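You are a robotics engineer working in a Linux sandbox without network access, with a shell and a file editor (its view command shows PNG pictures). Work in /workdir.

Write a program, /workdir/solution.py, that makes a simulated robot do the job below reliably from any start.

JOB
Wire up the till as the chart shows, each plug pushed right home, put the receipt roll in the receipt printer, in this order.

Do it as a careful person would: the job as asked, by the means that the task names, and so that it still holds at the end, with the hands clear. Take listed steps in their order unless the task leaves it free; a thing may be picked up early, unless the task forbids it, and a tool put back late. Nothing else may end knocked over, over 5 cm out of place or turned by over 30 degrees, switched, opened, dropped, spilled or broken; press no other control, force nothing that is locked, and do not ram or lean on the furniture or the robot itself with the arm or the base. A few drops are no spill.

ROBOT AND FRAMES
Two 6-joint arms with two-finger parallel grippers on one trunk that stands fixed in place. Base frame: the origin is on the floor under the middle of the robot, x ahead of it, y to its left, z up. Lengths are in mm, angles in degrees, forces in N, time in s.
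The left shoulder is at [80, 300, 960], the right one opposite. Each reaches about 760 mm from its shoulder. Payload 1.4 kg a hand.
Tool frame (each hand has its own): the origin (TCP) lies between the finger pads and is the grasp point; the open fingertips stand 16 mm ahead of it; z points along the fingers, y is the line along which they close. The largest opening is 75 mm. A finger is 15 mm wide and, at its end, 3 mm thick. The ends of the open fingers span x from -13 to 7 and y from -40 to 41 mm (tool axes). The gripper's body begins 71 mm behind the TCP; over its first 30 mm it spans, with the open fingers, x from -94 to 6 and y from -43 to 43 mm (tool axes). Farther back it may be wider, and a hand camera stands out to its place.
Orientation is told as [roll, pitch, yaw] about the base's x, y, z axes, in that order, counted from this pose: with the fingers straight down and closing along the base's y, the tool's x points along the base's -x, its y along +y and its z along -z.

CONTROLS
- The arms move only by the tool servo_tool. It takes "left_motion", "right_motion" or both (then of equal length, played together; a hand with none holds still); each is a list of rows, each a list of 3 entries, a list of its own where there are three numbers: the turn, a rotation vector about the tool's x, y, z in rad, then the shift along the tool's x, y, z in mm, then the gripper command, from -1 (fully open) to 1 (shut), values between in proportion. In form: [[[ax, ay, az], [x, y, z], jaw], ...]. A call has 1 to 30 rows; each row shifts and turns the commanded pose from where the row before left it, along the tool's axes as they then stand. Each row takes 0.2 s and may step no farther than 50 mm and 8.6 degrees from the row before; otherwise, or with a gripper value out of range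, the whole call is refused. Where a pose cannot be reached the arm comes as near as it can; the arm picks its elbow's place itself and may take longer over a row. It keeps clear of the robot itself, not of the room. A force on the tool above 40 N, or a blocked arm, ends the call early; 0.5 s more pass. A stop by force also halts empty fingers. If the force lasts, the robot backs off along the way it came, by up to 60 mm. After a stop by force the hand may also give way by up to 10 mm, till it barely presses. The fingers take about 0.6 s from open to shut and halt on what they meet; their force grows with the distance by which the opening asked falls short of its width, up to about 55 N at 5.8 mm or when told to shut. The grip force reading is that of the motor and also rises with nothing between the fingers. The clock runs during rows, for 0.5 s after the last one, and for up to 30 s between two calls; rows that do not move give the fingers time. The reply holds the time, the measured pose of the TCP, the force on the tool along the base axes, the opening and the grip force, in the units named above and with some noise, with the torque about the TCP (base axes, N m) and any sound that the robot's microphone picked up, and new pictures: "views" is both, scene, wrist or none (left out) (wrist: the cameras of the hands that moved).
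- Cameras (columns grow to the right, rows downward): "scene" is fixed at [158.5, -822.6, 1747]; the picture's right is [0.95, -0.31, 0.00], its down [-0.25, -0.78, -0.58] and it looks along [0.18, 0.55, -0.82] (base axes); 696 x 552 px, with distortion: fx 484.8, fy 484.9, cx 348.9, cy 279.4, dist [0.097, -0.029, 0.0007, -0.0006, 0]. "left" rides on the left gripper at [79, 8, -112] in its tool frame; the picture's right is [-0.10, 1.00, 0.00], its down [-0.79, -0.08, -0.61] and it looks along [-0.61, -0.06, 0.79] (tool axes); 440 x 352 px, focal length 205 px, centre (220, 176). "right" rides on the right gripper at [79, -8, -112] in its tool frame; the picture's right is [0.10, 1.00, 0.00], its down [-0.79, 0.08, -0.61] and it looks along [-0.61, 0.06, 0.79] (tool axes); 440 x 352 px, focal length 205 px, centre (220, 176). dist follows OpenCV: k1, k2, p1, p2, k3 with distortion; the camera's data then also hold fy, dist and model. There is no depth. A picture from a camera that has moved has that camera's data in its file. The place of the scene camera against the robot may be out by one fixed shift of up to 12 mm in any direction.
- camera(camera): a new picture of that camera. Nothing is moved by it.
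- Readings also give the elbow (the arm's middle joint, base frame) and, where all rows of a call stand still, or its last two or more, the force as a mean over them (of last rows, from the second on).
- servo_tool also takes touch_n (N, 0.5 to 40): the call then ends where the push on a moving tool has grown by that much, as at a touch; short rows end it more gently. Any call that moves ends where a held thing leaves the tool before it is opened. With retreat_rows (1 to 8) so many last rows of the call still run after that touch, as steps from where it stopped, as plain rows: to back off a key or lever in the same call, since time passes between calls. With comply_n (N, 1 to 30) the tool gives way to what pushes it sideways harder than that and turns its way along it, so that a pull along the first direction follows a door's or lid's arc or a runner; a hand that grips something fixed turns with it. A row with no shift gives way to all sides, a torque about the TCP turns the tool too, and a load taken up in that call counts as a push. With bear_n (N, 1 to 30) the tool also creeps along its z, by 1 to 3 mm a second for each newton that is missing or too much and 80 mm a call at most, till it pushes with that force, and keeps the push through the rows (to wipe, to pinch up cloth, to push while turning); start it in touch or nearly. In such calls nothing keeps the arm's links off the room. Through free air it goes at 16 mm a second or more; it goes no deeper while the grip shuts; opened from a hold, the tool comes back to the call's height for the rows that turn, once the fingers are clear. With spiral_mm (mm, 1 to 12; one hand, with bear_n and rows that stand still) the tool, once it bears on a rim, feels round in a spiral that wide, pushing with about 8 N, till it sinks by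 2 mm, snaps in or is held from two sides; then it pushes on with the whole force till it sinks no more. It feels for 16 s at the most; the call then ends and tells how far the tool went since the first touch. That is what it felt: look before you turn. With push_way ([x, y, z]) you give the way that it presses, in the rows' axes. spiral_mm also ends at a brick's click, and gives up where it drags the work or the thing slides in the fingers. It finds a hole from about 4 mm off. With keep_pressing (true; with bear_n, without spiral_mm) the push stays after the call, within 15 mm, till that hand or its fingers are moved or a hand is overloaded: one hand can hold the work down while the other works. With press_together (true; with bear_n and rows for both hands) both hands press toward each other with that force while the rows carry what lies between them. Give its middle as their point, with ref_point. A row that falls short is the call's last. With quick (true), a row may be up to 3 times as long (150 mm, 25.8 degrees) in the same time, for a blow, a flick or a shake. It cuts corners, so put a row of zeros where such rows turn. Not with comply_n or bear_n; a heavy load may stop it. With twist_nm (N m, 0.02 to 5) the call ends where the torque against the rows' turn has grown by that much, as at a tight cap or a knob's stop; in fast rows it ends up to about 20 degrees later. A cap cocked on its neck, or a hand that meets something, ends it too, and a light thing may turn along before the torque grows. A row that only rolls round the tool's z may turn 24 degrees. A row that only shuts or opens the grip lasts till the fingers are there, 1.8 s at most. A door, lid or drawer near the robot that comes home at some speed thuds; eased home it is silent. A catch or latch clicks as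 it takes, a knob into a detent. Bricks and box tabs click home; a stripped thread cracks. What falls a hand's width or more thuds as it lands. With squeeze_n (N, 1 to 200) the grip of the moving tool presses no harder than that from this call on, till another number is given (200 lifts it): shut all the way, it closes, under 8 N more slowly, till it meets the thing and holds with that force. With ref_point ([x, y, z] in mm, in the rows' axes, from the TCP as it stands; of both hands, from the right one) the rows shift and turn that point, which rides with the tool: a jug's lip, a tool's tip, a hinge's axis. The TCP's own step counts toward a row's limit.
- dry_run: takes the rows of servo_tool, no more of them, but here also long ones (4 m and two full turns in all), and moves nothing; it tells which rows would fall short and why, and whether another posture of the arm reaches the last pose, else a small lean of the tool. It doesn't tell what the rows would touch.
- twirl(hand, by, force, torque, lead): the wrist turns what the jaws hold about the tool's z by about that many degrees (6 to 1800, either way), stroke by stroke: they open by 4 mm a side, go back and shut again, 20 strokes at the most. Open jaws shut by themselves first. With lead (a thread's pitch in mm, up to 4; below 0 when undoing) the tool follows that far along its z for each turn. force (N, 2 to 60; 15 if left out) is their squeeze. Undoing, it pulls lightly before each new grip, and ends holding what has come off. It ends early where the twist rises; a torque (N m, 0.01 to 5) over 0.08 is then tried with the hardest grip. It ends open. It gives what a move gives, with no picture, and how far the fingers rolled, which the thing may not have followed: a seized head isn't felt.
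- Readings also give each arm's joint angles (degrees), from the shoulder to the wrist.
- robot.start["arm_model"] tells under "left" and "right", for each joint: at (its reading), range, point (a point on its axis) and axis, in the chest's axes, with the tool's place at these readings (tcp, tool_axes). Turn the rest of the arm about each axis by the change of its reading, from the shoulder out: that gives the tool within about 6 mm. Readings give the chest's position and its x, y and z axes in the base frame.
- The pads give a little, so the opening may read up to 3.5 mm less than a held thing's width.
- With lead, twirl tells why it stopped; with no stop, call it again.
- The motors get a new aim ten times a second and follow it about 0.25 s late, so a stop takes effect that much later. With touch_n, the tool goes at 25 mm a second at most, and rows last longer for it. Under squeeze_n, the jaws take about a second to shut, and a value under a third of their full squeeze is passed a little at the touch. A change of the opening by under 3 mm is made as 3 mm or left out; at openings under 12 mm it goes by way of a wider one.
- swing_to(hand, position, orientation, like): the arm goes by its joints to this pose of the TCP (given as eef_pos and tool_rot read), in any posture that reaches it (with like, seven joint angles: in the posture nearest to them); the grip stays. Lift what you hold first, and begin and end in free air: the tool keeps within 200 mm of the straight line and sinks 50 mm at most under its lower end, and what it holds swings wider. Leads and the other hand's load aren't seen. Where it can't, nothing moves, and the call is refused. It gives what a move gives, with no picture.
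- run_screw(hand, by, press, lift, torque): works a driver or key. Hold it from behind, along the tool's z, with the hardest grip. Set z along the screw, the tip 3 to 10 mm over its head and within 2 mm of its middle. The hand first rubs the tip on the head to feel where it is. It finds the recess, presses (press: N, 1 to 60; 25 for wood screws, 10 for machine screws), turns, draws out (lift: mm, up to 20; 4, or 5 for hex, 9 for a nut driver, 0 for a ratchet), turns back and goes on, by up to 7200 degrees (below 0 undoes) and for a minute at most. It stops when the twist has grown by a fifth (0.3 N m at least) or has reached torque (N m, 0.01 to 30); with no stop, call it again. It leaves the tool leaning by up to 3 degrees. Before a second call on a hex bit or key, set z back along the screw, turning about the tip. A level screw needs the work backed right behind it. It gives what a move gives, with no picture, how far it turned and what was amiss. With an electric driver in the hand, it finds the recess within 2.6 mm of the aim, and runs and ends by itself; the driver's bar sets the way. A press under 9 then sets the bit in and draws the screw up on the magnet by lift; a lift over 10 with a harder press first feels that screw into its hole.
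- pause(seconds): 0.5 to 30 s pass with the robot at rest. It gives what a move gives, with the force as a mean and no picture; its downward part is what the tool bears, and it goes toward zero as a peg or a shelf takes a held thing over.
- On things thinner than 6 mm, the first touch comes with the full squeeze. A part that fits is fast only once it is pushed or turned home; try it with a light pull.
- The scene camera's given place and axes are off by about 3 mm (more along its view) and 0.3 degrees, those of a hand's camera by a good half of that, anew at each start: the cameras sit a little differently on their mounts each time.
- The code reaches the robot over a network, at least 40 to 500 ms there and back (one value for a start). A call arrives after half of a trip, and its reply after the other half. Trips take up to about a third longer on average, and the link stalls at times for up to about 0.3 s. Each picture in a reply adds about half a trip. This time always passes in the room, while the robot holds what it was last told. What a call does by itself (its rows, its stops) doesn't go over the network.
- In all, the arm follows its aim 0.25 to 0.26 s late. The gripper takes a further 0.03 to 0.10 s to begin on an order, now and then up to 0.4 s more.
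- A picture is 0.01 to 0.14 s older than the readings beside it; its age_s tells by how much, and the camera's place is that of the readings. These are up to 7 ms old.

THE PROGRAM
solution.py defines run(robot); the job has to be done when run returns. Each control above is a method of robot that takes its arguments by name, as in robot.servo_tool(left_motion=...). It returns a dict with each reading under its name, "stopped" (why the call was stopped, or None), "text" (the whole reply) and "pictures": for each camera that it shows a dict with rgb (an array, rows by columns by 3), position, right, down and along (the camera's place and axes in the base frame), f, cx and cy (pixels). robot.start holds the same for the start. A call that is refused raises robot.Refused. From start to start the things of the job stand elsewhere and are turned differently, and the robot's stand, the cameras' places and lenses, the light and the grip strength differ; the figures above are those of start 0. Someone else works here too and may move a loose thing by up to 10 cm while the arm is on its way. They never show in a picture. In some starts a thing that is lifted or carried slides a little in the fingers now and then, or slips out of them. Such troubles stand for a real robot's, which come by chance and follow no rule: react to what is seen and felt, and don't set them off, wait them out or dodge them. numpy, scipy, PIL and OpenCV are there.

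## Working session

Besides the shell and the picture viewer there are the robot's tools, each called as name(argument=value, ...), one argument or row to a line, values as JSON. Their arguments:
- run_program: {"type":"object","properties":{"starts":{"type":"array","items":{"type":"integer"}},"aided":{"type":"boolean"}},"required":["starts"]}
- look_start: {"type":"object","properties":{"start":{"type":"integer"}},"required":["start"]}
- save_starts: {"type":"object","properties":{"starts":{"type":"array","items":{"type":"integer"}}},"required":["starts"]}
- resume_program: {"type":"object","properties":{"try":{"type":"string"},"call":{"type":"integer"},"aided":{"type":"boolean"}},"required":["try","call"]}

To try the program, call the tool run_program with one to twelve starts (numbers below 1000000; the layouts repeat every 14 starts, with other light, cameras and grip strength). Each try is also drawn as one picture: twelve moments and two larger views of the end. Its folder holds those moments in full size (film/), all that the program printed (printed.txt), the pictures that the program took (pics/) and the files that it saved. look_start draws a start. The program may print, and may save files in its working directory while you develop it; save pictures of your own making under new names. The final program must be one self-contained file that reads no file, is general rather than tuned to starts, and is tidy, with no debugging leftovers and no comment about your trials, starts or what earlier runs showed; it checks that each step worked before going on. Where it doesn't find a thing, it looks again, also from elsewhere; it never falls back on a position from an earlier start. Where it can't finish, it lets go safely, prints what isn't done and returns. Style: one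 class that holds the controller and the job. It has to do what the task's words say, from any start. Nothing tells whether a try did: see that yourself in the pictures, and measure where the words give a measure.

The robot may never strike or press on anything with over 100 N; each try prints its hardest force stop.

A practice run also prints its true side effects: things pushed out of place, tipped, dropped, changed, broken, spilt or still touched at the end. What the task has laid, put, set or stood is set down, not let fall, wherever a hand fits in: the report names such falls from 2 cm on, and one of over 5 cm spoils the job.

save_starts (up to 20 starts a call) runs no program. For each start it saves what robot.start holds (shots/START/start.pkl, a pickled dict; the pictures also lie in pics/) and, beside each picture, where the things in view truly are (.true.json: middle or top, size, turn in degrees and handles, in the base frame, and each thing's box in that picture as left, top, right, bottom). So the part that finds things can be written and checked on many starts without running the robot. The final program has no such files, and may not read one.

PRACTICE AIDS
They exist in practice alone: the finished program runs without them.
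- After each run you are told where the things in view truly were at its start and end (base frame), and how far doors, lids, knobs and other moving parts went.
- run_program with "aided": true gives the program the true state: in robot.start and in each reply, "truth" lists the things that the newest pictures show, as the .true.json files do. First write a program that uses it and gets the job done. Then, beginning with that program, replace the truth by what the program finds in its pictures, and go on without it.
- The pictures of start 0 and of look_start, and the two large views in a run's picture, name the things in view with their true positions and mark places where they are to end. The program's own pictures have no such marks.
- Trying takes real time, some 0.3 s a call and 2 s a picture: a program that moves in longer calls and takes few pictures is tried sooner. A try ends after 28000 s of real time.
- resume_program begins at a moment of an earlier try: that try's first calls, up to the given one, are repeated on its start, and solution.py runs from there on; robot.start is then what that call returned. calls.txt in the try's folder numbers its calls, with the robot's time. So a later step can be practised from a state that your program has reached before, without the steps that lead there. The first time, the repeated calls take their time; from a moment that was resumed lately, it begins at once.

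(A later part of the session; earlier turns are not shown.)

```bash
cd /workdir && cat src/f_job.py
```

```text
    # ------------------------------------------------------------ finding the things

    def find_till(self):
        """Place the till roughly from whole pictures, then exactly from its sockets."""
        pictures = self.robot.start["pictures"]
        for _ in range(3):
            views = [make_view(pictures[name]) for name in ("left", "right", "scene")]
            for view, arm in zip(views, self.arms):
                self.mask_gripper(view, arm)
            for place in rough_places(views)[:2]:
                self.rough = self.till = place
                for arm in self.arms:
                    self.lock_on(arm)
                if self.fixes:
                    return
            pictures = {name: self.robot.camera(camera=name)["pictures"][name] for name in pictures}
        raise Setback("the till was not found")

    def lock_on(self, arm):
        """Look at the sockets from several sides, to learn how this arm truly stands to them."""
        middle = np.clip(0.6 * self.hand(arm)[1, 3] - 20, -200, 60)
        arm.opening, seen = 3, 0
        for x, aside, z, yaw, tilt in ((-130, 0, 175, 0, 30), (-100, -40, 115, -25, 40), (-100, 40, 115, 25, 40),
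                                       (-190, 0, 175, 0, 40), (-170, -100, 175, 15, 45), (-230, -60, 150, -10, 50)):
            pose = frame((x, middle + aside, z), hand_axes(yaw, tilt))
            if seen < 3 and (seen or z > 140) and self.reaches(arm, [pose]):
                try:
                    self.travel(arm, pose, z)
                    seen += self.look(arm).marks > 1
                except Setback:
                    continue
        arm.ready, arm.rest = seen > 1, arm.joints
        if self.fixes:
            self.park(arm)

    def arms_for(self, *points):
        """The arms that can work, each with the cost of using it at these points, the best first."""
        costs = [(sum(abs(carry(self.till, point)[1] - arm.points[0][1]) for point in points) / 60 + 2 * arm.parked, arm)
                 for arm in self.arms if arm.ready]
        return sorted(costs, key=lambda item: item[0])

    def look_at(self, point, yaw=0.0):
        """Look down on a point of the table and note what lies there."""
        for (tilt, ahead), (_, arm) in product(((0, 15), (20, 70), (40, 170)), self.arms_for(point)):
            for way in (yaw, self.bearing(arm, point)):
                place = np.r_[point[:2], 165] - euler(yaw=way)[:, 0] * ahead
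                pose = frame(np.minimum(place, [-110, 400, 165]), hand_axes(way, tilt))
                if pose[0, 3] > place[0] - 35 and self.clearances(arm, [pose], 3)[0] > 20 and self.reaches(arm, [pose]):
                    self.turn_to(arm)
                    arm.opening = 3
                    self.travel(arm, pose)
                    return self.note_table(self.look(arm))

    def note_table(self, view):
        """Bring the list of loose plugs, the roll's place and the map of litter up to date."""
        roll = spot_roll(view)
        if roll and (self.roll is None or roll.share > 0.6):
            self.roll = SimpleNamespace(kind="roll", pose=roll.pose)
        plugged = [plug for plug in self.plugs if plug.socket]
        covered = [carry(plug.pose, parts_of(plug.kind)[0] * [1.5, 1, 1]) for plug in plugged]
        if self.roll:
            covered.append(carry(self.roll.pose, parts_of("roll")[0] * 1.15))
        shown, paints, found = read_table(view, covered)
        loose = [loose_plug(colour, fit.pose, fit.share, fresh=True) for colour, fit in found]
        loose = [plug for plug in loose if not self.is_cord(plug)]
        for plug in self.plugs:
            around = carry(plug.pose, lattice([-20, 0, 20], [-12, 12], [0])[:, :, 0])
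            if not (plug.socket or sample(shown.astype(np.float32), grid_cells(around)).min() > 0.5):
                plug.share *= 0.9
                loose.append(plug)
        self.plugs = plugged
        for plug in sorted(loose, key=lambda plug: -plug.share):
            alike = [other for other in self.plugs if other.kind == plug.kind]
            if len(alike) < 2 and all(other.socket or distance(other.pose, plug.pose) > 25 for other in alike):
                self.plugs.append(plug)
        for colour, paint in paints.items():
            others = np.max([other for other in paints.values() if other is not paint], 0)
            bare = shown & ((cv2.dilate(others, np.ones((5, 5))) < 0.5) | (paint > 0.5))  # no other lead can hide it there
            self.litter[colour][bare] = paint[bare] > 0.5

    def is_cord(self, plug):
        """Whether a seeming plug points straight at its lead's fast end, as only a piece of the cord can."""
        anchor = self.anchor(plug)
        way = np.zeros(2) if anchor is None else anchor[:2] - plug.pose[:2, 3]
        return way @ plug.pose[:2, 0] > 0.85 * np.linalg.norm(way)

    def search(self, found, near=None):
        """Look over the table from one place after another until found() holds."""
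        places = [(-130, 280, 0), (-130, -20, 0), (-130, -280, 0), (-130, -500, 0), (-90, 400, -20),
                  (-190, 130, 20), (-70, 130, -20), (-190, -380, -20), (-70, -150, 20), (-60, -570, 25)]
        for x, y, yaw in places if near is None else sorted(places, key=lambda place: abs(place[1] - near[1])):
            if found():
                break
            self.look_at(np.array([x, y, 0.0]), yaw)
        return found()

    def review(self, plug):
        """Look at a plug again that may have moved; True if that was needed."""
        if plug.fresh:
            return False
        plug.fresh = True
        self.look_at(plug.pose[:3, 3])
        return True

    def loose_ends(self, colour):
        return [plug for plug in self.plugs if plug.kind == colour and not plug.socket]

    def under_loop(self, point):
        """How much a point is under a lead that hangs between two sockets, from 0 to 1."""
        ends = Counter(plug.kind for plug in self.plugs if plug.socket)
        apart = min([box_distance(point, *loop_of(colour)) for colour in ends if ends[colour] == 2], default=np.inf)
        return np.clip(1 - apart / 55, 0, 1)

    # ------------------------------------------------------------ choosing how to take a plug

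    def litter_at(self, plug, pose, xs, ys):
        """How much of these points round a plug's pose is covered by other leads."""
        cells = grid_cells(carry(lying(plug.kind, *pose[:2, 3], heading(pose)), lattice(xs, ys, [0])[:, :, 0]))
        return np.max([sample(paint, cells) for colour, paint in self.litter.items() if colour != plug.kind], 0).mean()

    def strain(self, pose):
        """The cost of working at a pose where the nearer arm is folded tight or stretched far."""
        reach = min(np.linalg.norm(carry(self.till, pose[:3, 3])[:2] - arm.points[0][:2]) for arm in self.arms)
        return max(0, 270 - reach, 0.7 * (reach - 570))

    def grips(self, plug, pose, arm, options):
        """Those of the options (cost, grip) that this arm can use on a plug at this pose, the best first."""
        (width, height), boxes, rated = girth(plug.kind, pose), self.obstacles(arm), []
        others = np.array([other.pose[:3, 3] for other in self.plugs if other is not plug] + [BAY])
        for cost, grip in options:
            hand, xs = grip_pose(plug.kind, pose, grip), grip.slide + np.r_[-6:13:3]
            beside = np.linspace(width / 2 + 2, (width + grip.room) / 2 + 5, 6)
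            litter = self.litter_at(plug, pose, xs, np.r_[-beside, beside]) * is_loose(pose)
            if litter > 0.035 and not grip.lift and self.boldness < 3:
                continue  # the fingers would pinch another lead
            cost += litter * (30 if grip.lift else 100) + self.litter_at(plug, pose, xs, [-4, 0, 4]) * 60
            cost += 12 * (np.linalg.norm(others - (hand @ arm.mount)[:3, 3], axis=1).min() < 45)
            highest = grip.lift + (width + grip.room / 2) * abs(hand[:3, 1] @ pose[:3, 1 + (not on_side(pose))])
            cost += 3 * max(0, highest + 5 - height)
            cost += 40 * self.under_loop(pose[:3, 3]) + 10 * self.under_loop((hand @ arm.mount)[:3, 3])
            rated.append((cost + 4 * self.boldness * self.dice.random(), grip, hand))
        for cost, grip, hand in sorted(rated, key=lambda item: item[0]):
            way = [hand, shifted(hand, [0, 0, 30]), self.hover(hand)]
            if self.clearances(arm, way, width + grip.room, boxes=boxes).min() > 4 and self.reaches(arm, way):
                if self.joints_for(arm, hand)[2] > PICKING_ELBOW:
                    yield cost, grip

    @staticmethod
    def hover(hand):
        """The pose from which the hand comes down to a grip: above and behind it, and off the devices' faces."""
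        return shifted(hand, hand[:3, 0] * [27, 27, 0] + [-np.clip(hand[0, 3] + 60, 0, 25), 0, 70])

    def stand_off(self, arm, socket, in_hand):
        """The hand's pose before a socket, if possible with the held plug seen against a plain face; or None."""
        for depth, above in ((-40, -19 if socket.startswith("till") else 5), (-25, 12), (-15, 35)):
            pose = seated(socket, depth, (0, above)) @ inverse(in_hand)
            if self.reaches(arm, [pose]):
                return pose

    def seat_cost(self, arm, socket, kind, in_hand):
        """How tight it is for this arm to push a plug home that it holds like this; None if it cannot."""
        way = [pose @ inverse(in_hand) for pose in (seated(socket), seated(socket, -16), seated(socket, -10, (0, 25)))]
        joints = self.joints_for(arm, way[0])
        if (joints is None or joints[2] < PUSHING_ELBOW or not self.reaches(arm, way, joints)
                or self.stand_off(arm, socket, in_hand) is None):
            return None
        pushing = joints + self.give(arm, joints, 24 * AHEAD, tip_of(kind, in_hand))
        clearance = self.clearances(arm, way, breadth(kind, in_hand)).min()
        if clearance > 4 and ((arm.limits[0] < pushing) & (pushing < arm.limits[1])).all():
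            return max(0, 9.5 - clearance) + max(0, 75 - joints[2]) / 6

    def holds(self, arm, socket, pose):
        """The grips on a plug at this pose with which this arm can push it home in a socket, as (cost, grip)."""
        kind, found = SOCKETS[socket][0], []
        for group in HOLDS:
            for tilt, lean, slide in [] if found and not self.boldness else group:
                grip = Grip(tilt, lean + roll_of(pose), 0, 22, slide, 0)
                cost = self.seat_cost(arm, socket, kind, clamped(grip_pose(kind, pose, grip), pose))
                if cost is not None:
                    found.append((cost + abs(tilt - 43) / 2 + abs(slide + 3) / 2, grip))
        return found

    def in_reach(self, socket):
        """Whether a plug can go straight from the table to this socket."""
        return any(self.holds(arm, socket, lying(SOCKETS[socket][0], -150, 0, 0)) for arm in self.arms if arm.ready)

    def plan_grip(self, plug, pose, socket):
        """The best (cost, arm, grip) to take a plug at this pose straight to a socket, or None."""
        if on_side(pose):
            return None
        roll, plans = roll_of(pose), []
        leans = roll + np.array([0, 9, -9] + [-np.copysign(16, roll)] * int(abs(roll) > 20))
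        to_serve = [SOCKETS[name][1] for name in self.open_sockets() if SOCKETS[name][0] == plug.kind]
        for arm_cost, arm in self.arms_for(pose[:3, 3], *to_serve):
            if plans and arm_cost > plans[0][0]:
                break
            options = self.holds(arm, socket, pose)
            if is_loose(pose):  # it lines itself up, so the hand may be turned a little
                options = [(cost + abs(lean - 0.65 * roll) / 2 + abs(skew) / 4 + abs(22 - abs(lean) / 2 - room) / 5
                            + 6 * bool(lean), grip._replace(lean=lean, skew=skew, room=room))
                           for (cost, grip), lean, skew, room in product(options, leans, (0, 12, -12), (22, 12))]
            plans += [(arm_cost + cost, arm, grip) for cost, grip in islice(self.grips(plug, pose, arm, options), 1)]
        return min(plans, key=lambda plan: plan[0], default=None)

    def anchor(self, plug):
        """Where a plug's lead is fast, if its other end is in a socket."""
        return next((carry(other.pose, (-27, 0, 0)) for other in self.plugs
                     if other.kind == plug.kind and other.socket and other is not plug), None)

    def free_places(self, plug, near):
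        """Poses on the open table, near this one, to which a plug's lead lets it go, the best first.

        A lead that is fast at its other end twists the less, the straighter it runs."""
        rated, anchor = [], self.anchor(plug)
        xs = np.unique(np.clip(near[0, 3] + np.array([-100, -50, -25, 0, 25, 50, 100]), -195, -70))
        for x, aside, turning in product(xs, np.r_[-210:211:30], np.r_[-120:121:30]):
            place = lying(plug.kind, x, near[1, 3] + aside, heading(near) + turning)
            cost = distance(place, near) / 10 + abs(turning) / 8
            if anchor is not None:
                way = carry(place, (-27, 0, 0)) - anchor
                if np.linalg.norm(way) > LEAD_LENGTH - 25:
                    continue
                cost += (LEAD_LENGTH - way @ place[:3, 0]) / (5 if on_side(plug.pose) else 15)
            cost += 150 * self.litter_at(plug, place, np.r_[-24:31:6], np.r_[-24:25:4]) + self.strain(place)
            cost += 40 * self.under_loop(place[:3, 3]) + max(0, TABLE_FRONT + 25 - carry(place, (-110, 0, 0))[0]) / 2
            rated.append((cost, place))
        return [place for _, place in sorted(rated, key=lambda item: item[0])]

    def landing(self, arm, kind, in_hand, place, roll):
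        """The hand's pose that sets a plug down at a place with this roll, or None if the arm cannot do that."""
        hand, width = place @ frame(axes=euler(roll)) @ inverse(in_hand), PLUG[kind][1]
        corners = np.vstack([carry(in_hand, parts_of(kind)[0]), *finger_corners(width)])
        hand = shifted(hand, [0, 0, -carry(hand, corners)[:, 2].min()])
        way = [hand, shifted(hand, [0, 0, 25] - 30 * hand[:3, 2])]
        if (self.under_loop(carry(hand, (-10, 0, -90))) < 0.8 and self.clearances(arm, way, width + 4).min() > 2
                and self.reaches(arm, way)):
            return hand

    def plan_shift(self, plug, socket):
        """How to move a plug to a place from where it can be taken for a socket: (arm, grip, place, roll), or None.

        A plug that lies on its side is set down tipped so far that it falls flat."""
        roll, rolls, tilts, height = roll_of(plug.pose), [0], (35, 20, 0), girth(plug.kind, plug.pose)[1]
        if on_side(plug.pose):
            roll, rolls, tilts = roll - np.copysign(90, roll), np.copysign([35, 145], roll), (0,)
        options = [(abs(grip.tilt - 20) / 10 + abs(grip.lean * np.cos(np.radians(grip.skew)) - 0.7 * roll) / 3
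                    + abs((grip.skew + 90) % 180 - 90) / 5 + (22 - grip.room) / 5 + grip.lift / 2, grip)
< truncated lines 248-555 >
...t(self, plug, view):
        """How far a plug stands out of its socket in this view; infinite if it is not seen there."""
        home = seated(plug.socket)
        fit = best_fit(fit_outline(view, shifted(home, -out * AHEAD), plug.kind, spread(2.5, 0.7, 0.5, 1, 1.5, 1.5), (4, 2.5, 1.5))
                       for out in (0, 4, 8))
        return home[0, 3] - fit.pose[0, 3] if fit.share > 0.4 else np.inf

    def stands_out(self, plug):
        """How far a plug stands out of its socket; if it seems to, it is looked at from other sides too."""
        outs, place = [], plug.pose[:3, 3]
        for (_, arm), (yaw, tilt) in product(self.arms_for(place), INSPECTIONS):
            pose = frame(place + euler(yaw=yaw) @ [-60, 0, 0] + [0, 0, 85], hand_axes(yaw, tilt))
            if self.clearances(arm, [pose], 50)[0] > 12 and self.reaches(arm, [pose]):
                self.turn_to(arm)
                arm.opening = 50
                self.travel(arm, pose, 160)
                outs.append(self.inspect(plug, self.look(arm)))
                if outs[-1] < HOME_WITHIN or len(outs) == 3:
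                    break
        return min(outs, default=0)

    def take_seated(self, plug, bound_for):
        """Grip a plug that sits in a socket, so as to push it home in that or another; gives the arm that has it."""
        known, socket, plug.socket = self.plugs, plug.socket, None
        try:
            plan = self.plan_grip(plug, plug.pose, bound_for)
            if not plan:
                raise Setback(f"the plug in the {socket} socket cannot be gripped")
            self.pick(plan[1], plug, plan[2])
        except Setback:
            self.plugs, plug.socket, plug.pose = known, socket, seated(socket)
            raise
        return plan[1]

    def check_plugs(self):
        """Look whether the plugs are home. Each has snapped in, so unless one was heard to come out, it takes a clear gap."""
        pops = self.pops
        for plug in sorted((plug for plug in self.plugs if plug.home), key=lambda plug: -plug.pose[1, 3]):
            out = self.stands_out(plug)
            plug.home = out < HOME_WITHIN or not (pops or CLEAR_GAP < out < np.inf)
        self.pops -= pops

    def reseat(self, plug):
        """Grip a plug anew that is not right home, and push it in; forget it if it can be neither seen nor gripped."""
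        socket, out = plug.socket, self.stands_out(plug)
        self.setbacks[socket] += 0.5
        plug.pose = shifted(seated(socket), -AHEAD * (out if out < np.inf else 3))
        try:
            arm = self.take_seated(plug, socket)
        except Setback:
            self.plugs = [other for other in self.plugs if other is not plug or out < np.inf]
            raise
        if not self.push_home(arm, socket):
            self.draw_back(arm)
            self.plug_in(arm, socket)

    def lay_anew(self, plug):
        """Pull out a lead whose free end cannot be had, lay it out afresh and plug it in again."""
        socket, arm = plug.socket, self.take_seated(plug, plug.socket)
        self.draw_back(arm)
        self.plug_in(arm, self.lay_out(arm, socket))

    def move_over(self, plug, socket):
        """Take a plug by its corners, which only a socket lets the fingers do, and move it to another socket."""
        origin, arm = plug.socket, self.take_seated(plug, socket)
        plug.known = True  # the socket has placed it in the fingers more exactly than a picture would
        self.draw_back(arm)
        try:
            self.plug_in(arm, socket)
        except Setback:
            self.plug_in(arm, origin)
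            raise

    # ------------------------------------------------------------ the wiring, step by step

    def choose_order(self):
        """Change the order of the leads where the arms stand awkwardly to the devices."""
        holds = [self.holds(arm, "receipt printer", lying("yellow", -150, 0, 0)) for arm in self.arms if arm.ready]
        if all(grip.tilt < 30 for _, grip in sum(holds, [])):
            self.order[:2] = "white", "yellow"  # a hand that comes straight down passes inside the white loop
        if not self.in_reach("scanner"):
            self.order[3:] = "blue", "green"  # that leaves a socket free for a stopover

    def open_sockets(self):
        """The sockets with no plug home in them, in the order to serve them: lead by lead, and the lower one first."""
        sockets = set(SOCKETS) - {plug.socket for plug in self.plugs if plug.home}
        return sorted(sockets, key=lambda name: (self.order.index(SOCKETS[name][0]), SOCKETS[name][1][2]))

    def stopover(self, socket):
        """The nearest free socket of the same shape, where a plug can be taken afresh for one that is out of reach."""
        colour, place, _ = SOCKETS[socket]
        alike = [name for name in self.open_sockets() if HOLE[SOCKETS[name][0]] == HOLE[colour] and self.in_reach(name)]
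        return min(alike, key=lambda name: np.linalg.norm(SOCKETS[name][1] - place), default=None)

    def advance(self, socket, target):
        """Bring a loose plug for a socket to the target socket, or nearer to that; False if none can be had."""
        plans = [(self.plan_grip(plug, plug.pose, target), plug) for plug in self.loose_ends(SOCKETS[socket][0])]
        plans.sort(key=lambda item: item[0][0] if item[0] else 50 + 40 * self.under_loop(item[1].pose[:3, 3]))
        (plan, plug), plugs = plans[0], [plug for _, plug in plans]
        if self.review(plug):
            return True
        both_loose = self.anchor(plug) is None
        if not both_loose and self.under_loop(plug.pose[:3, 3] - 30 * AHEAD) == 1 and self.setbacks[plug.kind] < 2:
            return False  # lifted from there, it might hook the lead that hangs over it
        cornered = [plug for plug in plugs if plug.pose[0, 3] > -50 and both_loose and not plan]
        moves = [lambda: self.shift(plugs, target), lambda: any(map(self.rake, cornered))][::-1 if self.boldness == 1 else 1]
        if not (plan and (is_plain(plan[2]) or self.boldness)) and any(move() for move in moves):
            self.setbacks[socket] += 0.5
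            return True
        if plan:
            _, arm, grip = plan
            self.pick(arm, plug, grip)
            self.plug_in(arm, self.lay_out(arm, target) if both_loose else target)
        return bool(plan)

    def work_on(self, socket):
        """Take the next step toward having a plug in this socket."""
        colour, place, _ = SOCKETS[socket]
        fast, target = [plug for plug in self.plugs if plug.kind == colour and plug.socket], socket
        for plug in fast:
            if plug.socket == socket or not (plug.home or len(fast) == 2):
                return self.reseat(plug)
        if not self.in_reach(socket):
            target = self.stopover(socket) if fast else fellow(socket)
            if len(fast) == 2 or not target:
                return self.move_over(min(fast, key=lambda plug: distance(plug.pose, seated(socket))), socket)
        stuck = fast and self.setbacks[socket] > 5 * (1 + self.setbacks[colour])
        if stuck or not (self.search(lambda: self.loose_ends(colour), place) and self.advance(socket, target)):
            self.plugs = [plug for plug in self.plugs if plug.socket or plug.kind != colour]
            if not fast:
                raise Setback(f"no {colour} plug is within reach")
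            self.setbacks.update([colour, socket])
            self.lay_anew(fast[0])

    def attempt(self, name, step, *arguments):
        """Try a step, and tell whether it went through; after setbacks its choices are varied, boldly by turns."""
        setbacks = int(self.setbacks[name])
        self.boldness = setbacks and 1 + (setbacks - 1) % 3
        try:
            step(*arguments)
        except (Setback, np.linalg.LinAlgError) as setback:
            self.setbacks[name] += 1
            self.recover(setback)
            return False
        return True

    def recover(self, setback):
        """After a setback, leave the hands empty and off the table."""
        print(f"Setback: {setback}.")
        for arm in self.arms:
            for step in [self.unload] * 4 + [self.let_go]:
                with suppress(Setback):
                    step(arm)
                    break

    def unload(self, arm):
        """Set down what is still in a hand, and take the hand off the table."""
        thing = arm.held
        if thing and arm.width < 2.5:
            thing.pose, arm.held = shifted(thing.pose, (self.hand(arm) - thing.pose)[:3, 3] * [1, 1, 0]), None
            self.roll = None if thing is self.roll else self.roll
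        if not arm.held:
            if self.hand(arm)[2, 3] < 60:
                self.let_go(arm)
            return
        thing.width = arm.width
        if thing is self.roll:
            self.set_roll_down(arm, thing.pose)
        else:
            self.draw_back(arm)
            anchored = self.anchor(thing) is not None and is_loose(thing.pose)
            places = self.free_places(thing, thing.pose if anchored else self.hand(arm) @ self.in_hand(arm))
            self.lay_down(arm, places, 90 * (abs(self.in_hand(arm)[1, 1]) < 0.7))

    def wire_up(self):
        """Serve the sockets one by one; the plugs are checked at the end, and when one may have come out."""
        checked = False
        while True:
            sockets = [socket for socket in self.open_sockets() if self.setbacks[socket] < PATIENCE]
            if (self.pops or not (sockets or checked)) and self.setbacks["check"] < PATIENCE:
                checked = self.attempt("check", self.check_plugs)
            elif sockets:
                checked = False
                self.setbacks[sockets[0]] += 0.1
                self.attempt(sockets[0], self.work_on, sockets[0])
            else:
                return

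    # ------------------------------------------------------------ the roll

    def roll_landing(self, arm, in_hand, place):
        """The hand's pose that lays the roll at a place, or None if the arm cannot do that."""
        for skew, tilt in product((0, 180), (22, 35, 10, 45, 0)):
            axes = hand_axes(heading(place) + skew, tilt)
            hand = frame(place[:3, 3] - axes @ in_hand[:3, 3], axes)
            if self.reaches(arm, [hand, shifted(hand, [0, 0, 80])]):
                return hand

    def plan_roll_grip(self):
        """The arm and the grip with which to take the roll by its end faces."""
        pose = self.roll.pose
        for (_, arm), skew, tilt in product(self.arms_for(pose[:3, 3], BAY), (0, 180), (22, 35, 10, 0)):
            grip = Grip(tilt, 0, skew, FULL_OPENING - ROLL_WIDTH, 0, 5)
            hand = grip_pose("roll", pose, grip)
            if (self.clearances(arm, [hand], FULL_OPENING, boxes=self.obstacles(arm, with_roll=False))[0] > 3
                    and self.reaches(arm, [hand, self.hover(hand)])
                    and self.roll_landing(arm, clamped(hand, pose), frame(BAY)) is not None):
                return arm, grip
        self.roll = None
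        raise Setback("the roll lies out of reach")

    def take_roll(self):
        """Grip the roll, after a look that tells whether it is still there; gives the arm that has it."""
        roll, (arm, grip) = self.roll, self.plan_roll_grip()
        self.turn_to(arm)
        arm.opening = FULL_OPENING
        self.travel(arm, self.hover(grip_pose("roll", roll.pose, grip)), 140)
        for height in (35, 0):
            view, self.roll = self.look(arm), None
            fit = fit_outline(view, roll.pose, "roll", spread(5, 5, 2, 0.5, 0.5, 6), (9, 5, 3, 2))
            if fit.share < 0.4 or distance(fit.pose, roll.pose) > 15:
                self.note_table(view)
                raise Setback("the roll is not where it was")
            self.roll, roll.pose = roll, fit.pose
            self.follow(arm, [shifted(grip_pose("roll", roll.pose, grip), [0, 0, height + 10])], 12)
            self.settle(arm, shifted(grip_pose("roll", roll.pose, grip), [0, 0, height]), DOWN, 3, 2)
        self.set_jaws(arm, 0, squeeze_n=25)
        if abs(arm.width - ROLL_WIDTH) > 5:
            self.roll = None
            raise Setback("the fingers missed the roll")
        self.note_grip(arm, roll)
        return arm

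    def set_roll_down(self, arm, place):
        """Carry the held roll over a place, lower it until it lies there, and let go."""
        def landing(height):
            hand = self.roll_landing(arm, self.in_hand(arm), place)
            if hand is None:
                raise Setback("the roll's place is out of reach")
            return shifted(hand, [0, 0, height])

        self.travel(arm, landing(55), 125)
        self.look(arm)
        self.settle(arm, landing(45), DOWN, 3, 3)
        self.look(arm)
        self.follow(arm, [landing(10)], 10)
        self.follow(arm, [landing(-4)], 4)
        self.let_go(arm, 10)

    def check_bay(self):
        """Look whether the roll lies in the printer."""
        for (_, arm), tilt in product(self.arms_for(BAY), (22, 35, 45)):
            pose = frame(BAY + [-15, 0, 75], hand_axes(0, tilt))
            if self.reaches(arm, [pose]):
                self.turn_to(arm)
                arm.opening = FULL_OPENING
                self.travel(arm, pose, 135)
                view = self.look(arm)
                fit = best_fit(fit_outline(view, frame(BAY + [x, 0, 0]), "roll", spread(5, 8, 2, 0.5, 0.5, 8), (9, 5, 3, 2))
                               for x in (0, -10, 10))
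                if fit.share > 0.45 and (abs(fit.pose[:3, 3] - BAY) < [20, 30, 12]).all():
                    self.roll_loaded = True
                    return
        self.roll = None
        raise Setback("the roll is not in the printer")

    def load_roll(self):
        if self.search(lambda: self.roll, BAY):
            self.set_roll_down(self.take_roll(), frame(BAY))
        self.check_bay()

    # ------------------------------------------------------------ the whole job

    def run(self):
        self.attempt("till", self.find_till)
        if any(arm.ready for arm in self.arms):
            self.choose_order()
            self.attempt("search", self.search, lambda: len(self.plugs) == len(SOCKETS))
            self.wire_up()
            while not (self.open_sockets() or self.roll_loaded) and self.setbacks["roll"] < PATIENCE:
                self.attempt("roll", self.load_roll)
            if self.pops:
                self.wire_up()
            for arm in self.arms * 2:
                self.attempt("park", self.park, arm)
        wired = [plug.socket for plug in self.plugs if plug.home and SOCKETS[plug.socket][0] == plug.kind]
        undone = [f"the {socket} socket lacks its plug" for socket in SOCKETS if socket not in wired]
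        undone += [] if self.roll_loaded else ["the roll is not in the printer"]
        print("Not done: " + "; ".join(undone) + "." if undone else "The till is wired up and the roll is in the printer.")


def run(robot):
    TillJob(robot).run()
```

run_program(
  starts=[252,253,255,256,258,259,260,261,262,263,264,265],
)

```text
start 252: the program ran to its end; ended at 1070 s after 382 calls; force stops 0; side effects: none; picture: runs/049_start252/film.png
truly, at the start (base frame, mm): white lead middle [470.0, 142.0, 744.0]; white plug middle [459.0, -31.0, 746.0], turned 177.0 degrees; white plug middle [472.0, 316.0, 747.0], turned 1.0 degrees; yellow lead middle [490.0, 69.0, 745.0]; yellow plug middle [512.0, -102.0, 747.0], turned -178.0 degrees; yellow plug middle [442.0, 237.0, 748.0], turned 21.0 degrees; red lead middle [463.0, -346.0, 743.0]; red plug middle [449.0, -171.0, 747.0], turned 4.0 degrees; red plug middle [476.0, -521.0, 747.0], turned -176.0 degrees; green lead middle [369.0, -476.0, 743.0]; green plug middle [369.0, -302.0, 745.0], turned 0.0 degrees; green plug middle [369.0, -649.0, 745.0], turned 180.0 degrees; blue lead middle [521.0, -382.0, 743.0]; blue plug middle [521.0, -208.0, 745.0], turned 0.0 degrees; blue plug middle [521.0, -555.0, 745.0], turned 180.0 degrees; receipt roll middle [500.0, 225.0, 769.0], turned 0.0 degrees
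truly, at the end (base frame, mm): white lead middle [462.0, 18.0, 798.0]; white plug middle [529.0, -100.0, 843.0], turned -90.0 degrees; white plug middle [529.0, 135.0, 770.0], turned -90.0 degrees; yellow lead middle [447.0, -54.0, 795.0]; yellow plug middle [530.0, 30.0, 780.0], turned -90.0 degrees; yellow plug middle [530.0, -150.0, 843.0], turned -90.0 degrees; red lead middle [437.0, -221.0, 792.0]; red plug middle [531.0, -200.0, 843.0], turned -90.0 degrees; red plug middle [531.0, -260.0, 780.0], turned -90.0 degrees; green lead middle [449.0, -314.0, 786.0]; green plug middle [529.0, -250.0, 843.0], turned -90.0 degrees; green plug middle [529.0, -405.0, 780.0], turned -90.0 degrees; blue lead middle [464.0, -397.0, 787.0]; blue plug middle [528.0, -300.0, 843.0], turned -90.0 degrees; blue plug middle [528.0, -515.0, 780.0], turned -91.0 degrees; receipt roll middle [603.0, 32.0, 804.0], turned -3.0 degrees
The till is wired up and the roll is in the printer.

start 253: the program ran to its end; ended at 961 s after 350 calls; force stops 0; side effects: none; picture: runs/049_start253/film.png
truly, at the start (base frame, mm): white lead middle [345.0, 136.0, 743.0]; white plug middle [312.0, -35.0, 746.0], turned 169.0 degrees; white plug middle [377.0, 306.0, 746.0], turned -11.0 degrees; yellow lead middle [419.0, 135.0, 744.0]; yellow plug middle [408.0, -43.0, 747.0], turned 173.0 degrees; yellow plug middle [450.0, 305.0, 747.0], turned -7.0 degrees; red lead middle [416.0, -395.0, 743.0]; red plug middle [417.0, -226.0, 747.0], turned -11.0 degrees; red plug middle [426.0, -567.0, 747.0], turned 177.0 degrees; green lead middle [305.0, -370.0, 743.0]; green plug middle [303.0, -197.0, 745.0], turned 1.0 degrees; green plug middle [307.0, -544.0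, 745.0], turned -179.0 degrees; blue lead middle [450.0, -496.0, 745.0]; blue plug middle [438.0, -330.0, 746.0], turned -8.0 degrees; blue plug middle [454.0, -661.0, 745.0], turned 167.0 degrees; receipt roll middle [450.0, 225.0, 769.0], turned 0.0 degrees
truly, at the end (base frame, mm): white lead middle [413.0, 18.0, 798.0]; white plug middle [479.0, -100.0, 844.0], turned -90.0 degrees; white plug middle [479.0, 135.0, 770.0], turned -90.0 degrees; yellow lead middle [397.0, -54.0, 796.0]; yellow plug middle [481.0, 30.0, 780.0], turned -90.0 degrees; yellow plug middle [480.0, -150.0, 843.0], turned -90.0 degrees; red lead middle [388.0, -221.0, 792.0]; red plug middle [481.0, -200.0, 843.0], turned -90.0 degrees; red plug middle [481.0, -260.0, 780.0], turned -90.0 degrees; green lead middle [398.0, -315.0, 786.0]; green plug middle [479.0, -250.0, 843.0], turned -90.0 degrees; green plug middle [479.0, -405.0, 780.0], turned -90.0 degrees; blue lead middle [413.0, -398.0, 788.0]; blue plug middle [478.0, -300.0, 843.0], turned -90.0 degrees; blue plug middle [479.0, -515.0, 780.0], turned -90.0 degrees; receipt roll middle [552.0, 30.0, 804.0], turned 0.0 degrees
The till is wired up and the roll is in the printer.

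start 255: the program ran to its end; ended at 920 s after 340 calls; force stops 0; side effects: none; picture: runs/049_start255/film.png
truly, at the start (base frame, mm): white lead middle [395.0, 59.0, 743.0]; white plug middle [404.0, -112.0, 746.0], turned 177.0 degrees; white plug middle [395.0, 229.0, 747.0], turned -9.0 degrees; yellow lead middle [382.0, 196.0, 743.0]; yellow plug middle [390.0, 20.0, 748.0], turned -179.0 degrees; yellow plug middle [357.0, 371.0, 747.0], turned 10.0 degrees; red lead middle [443.0, -370.0, 743.0]; red plug middle [447.0, -195.0, 747.0], turned -1.0 degrees; red plug middle [439.0, -546.0, 747.0], turned 179.0 degrees; green lead middle [310.0, -366.0, 743.0]; green plug middle [325.0, -194.0, 745.0], turned -5.0 degrees; green plug middle [294.0, -539.0, 745.0], turned 175.0 degrees; blue lead middle [350.0, -282.0, 743.0]; blue plug middle [320.0, -110.0, 745.0], turned 5.0 degrees; blue plug middle [350.0, -455.0, 745.0], turned -175.0 degrees; receipt roll middle [450.0, 325.0, 769.0], turned 0.0 degrees
truly, at the end (base frame, mm): white lead middle [412.0, 113.0, 803.0]; white plug middle [479.0, 235.0, 770.0], turned 91.0 degrees; white plug middle [479.0, 0.0, 842.0], turned 90.0 degrees; yellow lead middle [395.0, 45.0, 798.0]; yellow plug middle [481.0, -50.0, 843.0], turned -90.0 degrees; yellow plug middle [481.0, 130.0, 780.0], turned -90.0 degrees; red lead middle [387.0, -123.0, 791.0]; red plug middle [480.0, -160.0, 780.0], turned -90.0 degrees; green lead middle [398.0, -215.0, 786.0]; green plug middle [479.0, -305.0, 780.0], turned -90.0 degrees; blue lead middle [407.0, -302.0, 793.0]; blue plug middle [479.0, -200.0, 843.0], turned -90.0 degrees; blue plug middle [479.0, -415.0, 780.0], turned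 -90.0 degrees; receipt roll middle [551.0, 128.0, 804.0], turned 0.0 degrees; receipt printer top [550.0, 130.0, 780.0], turned -90.0 degrees
The till is wired up and the roll is in the printer.

start 256: the program ran to its end; ended at 951 s after 317 calls; force stops 0; side effects: none; picture: runs/049_start256/film.png
truly, at the start (base frame, mm): white lead middle [378.0, 143.0, 743.0]; white plug middle [376.0, -31.0, 746.0], turned 179.0 degrees; white plug middle [380.0, 317.0, 746.0], turned -1.0 degrees; yellow lead middle [530.0, 190.0, 743.0]; yellow plug middle [511.0, 13.0, 747.0], turned 178.0 degrees; yellow plug middle [523.0, 363.0, 747.0], turned -2.0 degrees; red lead middle [495.0, -411.0, 743.0]; red plug middle [512.0, -237.0, 747.0], turned -6.0 degrees; red plug middle [478.0, -586.0, 747.0], turned 174.0 degrees; green lead middle [358.0, -284.0, 743.0]; green plug middle [352.0, -110.0, 745.0], turned 2.0 degrees; green plug middle [364.0, -457.0, 745.0], turned -178.0 degrees; blue lead middle [435.0, -314.0, 743.0]; blue plug middle [440.0, -140.0, 745.0], turned -2.0 degrees; blue plug middle [430.0, -487.0, 745.0], turned 178.0 degrees; receipt roll middle [500.0, 275.0, 769.0], turned 0.0 degrees
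truly, at the end (base frame, mm): white lead middle [462.0, 68.0, 796.0]; white plug middle [529.0, 185.0, 770.0], turned -89.0 degrees; white plug middle [529.0, -50.0, 843.0], turned -90.0 degrees; yellow lead middle [445.0, -22.0, 796.0]; yellow plug middle [530.0, -100.0, 843.0], turned -90.0 degrees; yellow plug middle [530.0, 80.0, 780.0], turned -90.0 degrees; red lead middle [437.0, -176.0, 790.0]; red plug middle [531.0, -150.0, 843.0], turned -90.0 degrees; red plug middle [530.0, -210.0, 780.0], turned -90.0 degrees; green lead middle [448.0, -266.0, 787.0]; green plug middle [528.0, -200.0, 843.0], turned -90.0 degrees; green plug middle [528.0, -355.0, 780.0], turned -90.0 degrees; blue lead middle [463.0, -348.0, 788.0]; blue plug middle [529.0, -250.0, 843.0], turned -90.0 degrees; blue plug middle [529.0, -465.0, 780.0], turned -90.0 degrees; receipt roll middle [597.0, 80.0, 804.0], turned 0.0 degrees
The till is wired up and the roll is in the printer.

start 258: the program ran to its end; ended at 924 s after 337 calls; force stops 0; side effects: none; picture: runs/049_start258/film.png
truly, at the start (base frame, mm): white lead middle [414.0, 64.0, 743.0]; white plug middle [434.0, -109.0, 746.0], turned -173.0 degrees; white plug middle [394.0, 236.0, 746.0], turned 7.0 degrees; yellow lead middle [457.0, -13.0, 743.0]; yellow plug middle [456.0, -188.0, 747.0], turned 180.0 degrees; yellow plug middle [459.0, 163.0, 747.0], turned -1.0 degrees; red lead middle [425.0, -375.0, 743.0]; red plug middle [406.0, -202.0, 747.0], turned 5.0 degrees; red plug middle [444.0, -548.0, 747.0], turned -175.0 degrees; green lead middle [350.0, -300.0, 743.0]; green plug middle [353.0, -127.0, 745.0], turned -1.0 degrees; green plug middle [347.0, -474.0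, 745.0], turned 179.0 degrees; blue lead middle [416.0, -447.0, 744.0]; blue plug middle [447.0, -276.0, 746.0], turned -12.0 degrees; blue plug middle [403.0, -620.0, 745.0], turned 180.0 degrees; receipt roll middle [450.0, 275.0, 769.0], turned 0.0 degrees
truly, at the end (base frame, mm): white lead middle [413.0, 68.0, 796.0]; white plug middle [479.0, -50.0, 843.0], turned -90.0 degrees; white plug middle [479.0, 185.0, 770.0], turned -90.0 degrees; yellow lead middle [397.0, -4.0, 796.0]; yellow plug middle [480.0, 80.0, 780.0], turned -90.0 degrees; red lead middle [388.0, -173.0, 793.0]; red plug middle [480.0, -210.0, 780.0], turned -89.0 degrees; red plug middle [481.0, -150.0, 843.0], turned -90.0 degrees; green lead middle [398.0, -265.0, 787.0]; green plug middle [479.0, -200.0, 843.0], turned -90.0 degrees; green plug middle [479.0, -355.0, 780.0], turned -90.0 degrees; blue lead middle [413.0, -348.0, 788.0]; blue plug middle [479.0, -250.0, 843.0], turned -90.0 degrees; blue plug middle [479.0, -465.0, 780.0], turned -90.0 degrees; receipt roll middle [552.0, 80.0, 804.0], turned 0.0 degrees; receipt printer top [550.0, 80.0, 780.0], turned -90.0 degrees
The till is wired up and the roll is in the printer.

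start 259: the program ran to its end; ended at 946 s after 347 calls; force stops 0; side effects: none; picture: runs/049_start259/film.png
truly, at the start (base frame, mm): white lead middle [333.0, 107.0, 743.0]; white plug middle [322.0, -65.0, 746.0], turned -180.0 degrees; white plug middle [382.0, 268.0, 746.0], turned -26.0 degrees; yellow lead middle [372.0, 9.0, 743.0]; yellow plug middle [368.0, -165.0, 747.0], turned -180.0 degrees; yellow plug middle [397.0, 180.0, 747.0], turned -15.0 degrees; red lead middle [444.0, -424.0, 743.0]; red plug middle [428.0, -249.0, 747.0], turned 6.0 degrees; red plug middle [462.0, -598.0, 747.0], turned -174.0 degrees; green lead middle [303.0, -464.0, 743.0]; green plug middle [288.0, -291.0, 745.0], turned 5.0 degrees; green plug middle [318.0, -637.0, 745.0], turned -175.0 degrees; blue lead middle [330.0, -391.0, 743.0]; blue plug middle [301.0, -220.0, 745.0], turned 10.0 degrees; blue plug middle [358.0, -562.0, 745.0], turned -170.0 degrees; receipt roll middle [450.0, 225.0, 769.0], turned 0.0 degrees
truly, at the end (base frame, mm): white lead middle [412.0, 18.0, 796.0]; white plug middle [479.0, -100.0, 843.0], turned -91.0 degrees; white plug middle [479.0, 135.0, 770.0], turned -89.0 degrees; yellow lead middle [398.0, -55.0, 791.0]; yellow plug middle [481.0, -150.0, 843.0], turned -90.0 degrees; yellow plug middle [481.0, 30.0, 780.0], turned -90.0 degrees; red lead middle [389.0, -221.0, 793.0]; red plug middle [481.0, -260.0, 780.0], turned -90.0 degrees; red plug middle [481.0, -200.0, 843.0], turned -90.0 degrees; green lead middle [398.0, -315.0, 786.0]; green plug middle [479.0, -250.0, 843.0], turned -90.0 degrees; green plug middle [478.0, -405.0, 780.0], turned -90.0 degrees; blue lead middle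 [413.0, -398.0, 789.0]; blue plug middle [479.0, -300.0, 843.0], turned -90.0 degrees; blue plug middle [479.0, -515.0, 780.0], turned -90.0 degrees; receipt roll middle [549.0, 29.0, 804.0], turned -1.0 degrees
The till is wired up and the roll is in the printer.

start 260: the program ran to its end; ended at 1025 s after 351 calls; force stops 0; side effects: none; picture: runs/049_start260/film.png
truly, at the start (base frame, mm): white lead middle [306.0, 188.0, 743.0]; white plug middle [312.0, 15.0, 746.0], turned -178.0 degrees; white plug middle [301.0, 362.0, 746.0], turned 2.0 degrees; yellow lead middle [376.0, 136.0, 743.0]; yellow plug middle [365.0, -39.0, 747.0], turned 176.0 degrees; yellow plug middle [388.0, 311.0, 747.0], turned -4.0 degrees; red lead middle [458.0, -291.0, 743.0]; red plug middle [450.0, -116.0, 747.0], turned 3.0 degrees; red plug middle [467.0, -466.0, 747.0], turned -177.0 degrees; green lead middle [309.0, -271.0, 743.0]; green plug middle [299.0, -97.0, 745.0], turned 3.0 degrees; green plug middle [319.0, -444.0, 745.0], turned -177.0 degrees; blue lead middle [372.0, -287.0, 743.0]; blue plug middle [360.0, -114.0, 745.0], turned 4.0 degrees; blue plug middle [383.0, -460.0, 745.0], turned -176.0 degrees; receipt roll middle [450.0, 325.0, 769.0], turned 0.0 degrees
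truly, at the end (base frame, mm): white lead middle [413.0, 118.0, 796.0]; white plug middle [479.0, 0.0, 843.0], turned -90.0 degrees; white plug middle [479.0, 235.0, 770.0], turned -89.0 degrees; yellow lead middle [397.0, 45.0, 794.0]; yellow plug middle [481.0, -50.0, 843.0], turned -90.0 degrees; yellow plug middle [481.0, 130.0, 780.0], turned -90.0 degrees; red lead middle [387.0, -120.0, 792.0]; red plug middle [481.0, -100.0, 843.0], turned -90.0 degrees; red plug middle [480.0, -160.0, 779.0], turned -90.0 degrees; green lead middle [398.0, -217.0, 787.0]; green plug middle [478.0, -150.0, 843.0], turned -90.0 degrees; green plug middle [479.0, -305.0, 780.0], turned -90.0 degrees; blue lead middle [413.0, -298.0, 788.0]; blue plug middle [479.0, -200.0, 843.0], turned -90.0 degrees; blue plug middle [479.0, -415.0, 780.0], turned -90.0 degrees; receipt roll middle [552.0, 129.0, 804.0], turned 0.0 degrees
The till is wired up and the roll is in the printer.

start 261: the program ran to its end; ended at 1206 s after 443 calls; force stops 1, the hardest at 40 N; side effects: none; picture: runs/049_start261/film.png
truly, at the start (base frame, mm): white lead middle [303.0, 418.0, 744.0]; white plug middle [393.0, 269.0, 746.0], turned -146.0 degrees; white plug middle [222.0, 572.0, 746.0], turned 30.0 degrees; yellow lead middle [284.0, 453.0, 743.0]; yellow plug middle [433.0, 362.0, 747.0], turned -122.0 degrees; yellow plug middle [136.0, 546.0, 747.0], turned 55.0 degrees; red lead middle [571.0, 170.0, 743.0]; red plug middle [447.0, 295.0, 747.0], turned 45.0 degrees; red plug middle [694.0, 46.0, 747.0], turned -135.0 degrees; green lead middle [472.0, 138.0, 743.0]; green plug middle [339.0, 250.0, 745.0], turned 50.0 degrees; green plug middle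 [605.0, 27.0, 745.0], turned -130.0 degrees; blue lead middle [573.0, 72.0, 743.0]; blue plug middle [471.0, 214.0, 745.0], turned 34.0 degrees; blue plug middle [664.0, -74.0, 745.0], turned -146.0 degrees; receipt roll middle [159.0, 619.0, 769.0], turned 45.0 degrees
truly, at the end (base frame, mm): white lead middle [281.0, 445.0, 789.0]; white plug middle [243.0, 575.0, 770.0], turned -44.0 degrees; white plug middle [408.0, 409.0, 843.0], turned -47.0 degrees; yellow lead middle [317.0, 385.0, 799.0]; yellow plug middle [446.0, 375.0, 843.0], turned -45.0 degrees; yellow plug middle [318.0, 503.0, 780.0], turned -45.0 degrees; red lead middle [437.0, 254.0, 787.0]; red plug middle [481.0, 340.0, 843.0], turned -45.0 degrees; red plug middle [524.0, 297.0, 780.0], turned -45.0 degrees; green plug middle [515.0, 303.0, 843.0], turned -45.0 degrees; blue lead middle [570.0, 149.0, 792.0]; blue plug middle [550.0, 268.0, 843.0], turned -45.0 degrees; receipt roll middle [369.0, 552.0, 804.0], turned 45.0 degrees; receipt printer top [368.0, 552.0, 780.0], turned -45.0 degrees; wiring chart middle [446.0, 832.0, 873.0], turned -44.0 degrees
The till is wired up and the roll is in the printer.

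start 262: the program ran to its end; ended at 937 s after 346 calls; force stops 0; side effects: none; picture: runs/049_start262/film.png
truly, at the start (base frame, mm): white lead middle [354.0, 120.0, 743.0]; white plug middle [343.0, -53.0, 746.0], turned 177.0 degrees; white plug middle [364.0, 293.0, 746.0], turned -3.0 degrees; yellow lead middle [448.0, 162.0, 743.0]; yellow plug middle [486.0, -9.0, 747.0], turned -168.0 degrees; yellow plug middle [411.0, 333.0, 747.0], turned 12.0 degrees; red lead middle [515.0, -411.0, 743.0]; red plug middle [487.0, -238.0, 747.0], turned 9.0 degrees; red plug middle [544.0, -584.0, 747.0], turned -171.0 degrees; green lead middle [355.0, -384.0, 743.0]; green plug middle [369.0, -211.0, 745.0], turned -5.0 degrees; green plug middle [340.0, -557.0, 745.0], turned 175.0 degrees; blue lead middle [448.0, -309.0, 743.0]; blue plug middle [486.0, -140.0, 745.0], turned -12.0 degrees; blue plug middle [411.0, -478.0, 745.0], turned 168.0 degrees; receipt roll middle [500.0, 275.0, 769.0], turned 0.0 degrees
truly, at the end (base frame, mm): white lead middle [462.0, 68.0, 797.0]; white plug middle [529.0, -50.0, 843.0], turned -90.0 degrees; white plug middle [529.0, 185.0, 770.0], turned -89.0 degrees; yellow lead middle [449.0, -6.0, 790.0]; yellow plug middle [531.0, -100.0, 843.0], turned -90.0 degrees; yellow plug middle [531.0, 80.0, 780.0], turned -90.0 degrees; red lead middle [438.0, -174.0, 792.0]; red plug middle [531.0, -210.0, 780.0], turned -90.0 degrees; red plug middle [531.0, -150.0, 843.0], turned -90.0 degrees; green lead middle [447.0, -267.0, 787.0]; green plug middle [528.0, -200.0, 843.0], turned -90.0 degrees; green plug middle [529.0, -355.0, 780.0], turned -90.0 degrees; blue lead middle [464.0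, -348.0, 788.0]; blue plug middle [528.0, -250.0, 843.0], turned -90.0 degrees; blue plug middle [529.0, -465.0, 780.0], turned -90.0 degrees; receipt roll middle [599.0, 80.0, 804.0], turned 0.0 degrees
The till is wired up and the roll is in the printer.

start 263: the program ran to its end; ended at 900 s after 327 calls; force stops 0; side effects: none; picture: runs/049_start263/film.png
truly, at the start (base frame, mm): white lead middle [312.0, 176.0, 743.0]; white plug middle [298.0, 2.0, 746.0], turned 175.0 degrees; white plug middle [326.0, 349.0, 746.0], turned -5.0 degrees; yellow lead middle [388.0, 175.0, 743.0]; yellow plug middle [407.0, 0.0, 747.0], turned -174.0 degrees; yellow plug middle [369.0, 349.0, 747.0], turned 6.0 degrees; red lead middle [438.0, -216.0, 743.0]; red plug middle [454.0, -41.0, 747.0], turned -5.0 degrees; red plug middle [422.0, -391.0, 747.0], turned 175.0 degrees; green lead middle [300.0, -246.0, 743.0]; green plug middle [307.0, -73.0, 745.0], turned -2.0 degrees; blue lead middle [485.0, -363.0, 743.0]; blue plug middle [451.0, -194.0, 745.0], turned 11.0 degrees; blue plug middle [516.0, -535.0, 745.0], turned -169.0 degrees; receipt roll middle [450.0, 375.0, 769.0], turned 0.0 degrees; receipt printer top [550.0, 180.0, 780.0], turned -90.0 degrees
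truly, at the end (base frame, mm): white lead middle [412.0, 168.0, 795.0]; white plug middle [479.0, 50.0, 842.0], turned -90.0 degrees; white plug middle [479.0, 285.0, 770.0], turned -89.0 degrees; yellow lead middle [397.0, 96.0, 795.0]; yellow plug middle [480.0, 0.0, 843.0], turned -90.0 degrees; yellow plug middle [481.0, 180.0, 780.0], turned -90.0 degrees; red lead middle [388.0, -71.0, 791.0]; red plug middle [481.0, -50.0, 843.0], turned -90.0 degrees; red plug middle [481.0, -110.0, 780.0], turned -90.0 degrees; green lead middle [398.0, -166.0, 786.0]; green plug middle [478.0, -100.0, 843.0], turned -90.0 degrees; green plug middle [478.0, -255.0, 780.0], turned -90.0 degrees; blue lead middle [408.0, -255.0, 802.0]; blue plug middle [479.0, -150.0, 843.0], turned -90.0 degrees; blue plug middle [479.0, -365.0, 780.0], turned -90.0 degrees; receipt roll middle [553.0, 180.0, 804.0], turned 0.0 degrees
The till is wired up and the roll is in the printer.

start 264: the program ran to its end; ended at 944 s after 322 calls; force stops 0; side effects: none; picture: runs/049_start264/film.png
truly, at the start (base frame, mm): white lead middle [329.0, 200.0, 743.0]; white plug middle [340.0, 26.0, 746.0], turned -176.0 degrees; white plug middle [318.0, 373.0, 746.0], turned 4.0 degrees; yellow lead middle [440.0, 90.0, 743.0]; yellow plug middle [465.0, -84.0, 747.0], turned -172.0 degrees; yellow plug middle [416.0, 264.0, 747.0], turned 8.0 degrees; red lead middle [378.0, -210.0, 744.0]; red plug middle [402.0, -35.0, 747.0], turned -6.0 degrees; red plug middle [356.0, -385.0, 747.0], turned 176.0 degrees; green lead middle [432.0, -371.0, 744.0]; green plug middle [467.0, -200.0, 745.0], turned -2.0 degrees; green plug middle [375.0, -535.0, 745.0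], turned 164.0 degrees; blue lead middle [406.0, -269.0, 743.0]; blue plug middle [365.0, -108.0, 745.0], turned 2.0 degrees; blue plug middle [448.0, -428.0, 745.0], turned -178.0 degrees; receipt roll middle [450.0, 375.0, 769.0], turned 0.0 degrees
truly, at the end (base frame, mm): white lead middle [413.0, 168.0, 796.0]; white plug middle [479.0, 50.0, 843.0], turned -91.0 degrees; white plug middle [479.0, 285.0, 770.0], turned -90.0 degrees; yellow lead middle [397.0, 96.0, 795.0]; yellow plug middle [481.0, 0.0, 843.0], turned -90.0 degrees; yellow plug middle [481.0, 180.0, 780.0], turned -90.0 degrees; red lead middle [388.0, -70.0, 792.0]; red plug middle [481.0, -50.0, 843.0], turned -90.0 degrees; red plug middle [481.0, -110.0, 780.0], turned -90.0 degrees; green lead middle [398.0, -166.0, 786.0]; green plug middle [478.0, -100.0, 843.0], turned -90.0 degrees; green plug middle [479.0, -255.0, 780.0], turned -90.0 degrees; blue lead middle [413.0, -249.0, 789.0]; blue plug middle [479.0, -150.0, 843.0], turned -90.0 degrees; blue plug middle [479.0, -365.0, 780.0], turned -90.0 degrees; receipt roll middle [552.0, 179.0, 804.0], turned 0.0 degrees
The till is wired up and the roll is in the printer.

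start 265: the program ran to its end; ended at 1010 s after 359 calls; force stops 0; side effects: none; picture: runs/049_start265/film.png
truly, at the start (base frame, mm): white lead middle [317.0, 158.0, 743.0]; white plug middle [302.0, -15.0, 746.0], turned 175.0 degrees; white plug middle [332.0, 331.0, 746.0], turned -5.0 degrees; yellow lead middle [469.0, -22.0, 743.0]; yellow plug middle [468.0, -197.0, 747.0], turned 180.0 degrees; yellow plug middle [470.0, 154.0, 747.0], turned 0.0 degrees; red lead middle [463.0, -409.0, 743.0]; red plug middle [432.0, -237.0, 747.0], turned 10.0 degrees; red plug middle [494.0, -582.0, 747.0], turned -170.0 degrees; green lead middle [329.0, -297.0, 743.0]; green plug middle [313.0, -124.0, 745.0], turned 5.0 degrees; green plug middle [344.0, -469.0, 745.0], turned -175.0 degrees; blue lead middle [368.0, -380.0, 743.0]; blue plug middle [368.0, -207.0, 745.0], turned 0.0 degrees; blue plug middle [368.0, -553.0, 745.0], turned 180.0 degrees; receipt roll middle [450.0, 275.0, 769.0], turned 0.0 degrees
truly, at the end (base frame, mm): white lead middle [412.0, 68.0, 798.0]; white plug middle [479.0, -50.0, 843.0], turned -90.0 degrees; white plug middle [479.0, 185.0, 770.0], turned -90.0 degrees; yellow lead middle [397.0, -7.0, 792.0]; yellow plug middle [481.0, -100.0, 843.0], turned -90.0 degrees; yellow plug middle [479.0, 80.0, 780.0], turned -89.0 degrees; red lead middle [389.0, -171.0, 792.0]; red plug middle [481.0, -210.0, 780.0], turned -90.0 degrees; red plug middle [481.0, -150.0, 843.0], turned -90.0 degrees; green lead middle [397.0, -268.0, 787.0]; green plug middle [479.0, -200.0, 843.0], turned -90.0 degrees; green plug middle [479.0, -355.0, 780.0], turned -90.0 degrees; blue lead middle [413.0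, -348.0, 788.0]; blue plug middle [478.0, -250.0, 843.0], turned -90.0 degrees; blue plug middle [479.0, -465.0, 780.0], turned -90.0 degrees; receipt roll middle [552.0, 80.0, 804.0], turned 0.0 degrees
The till is wired up and the roll is in the printer.
```

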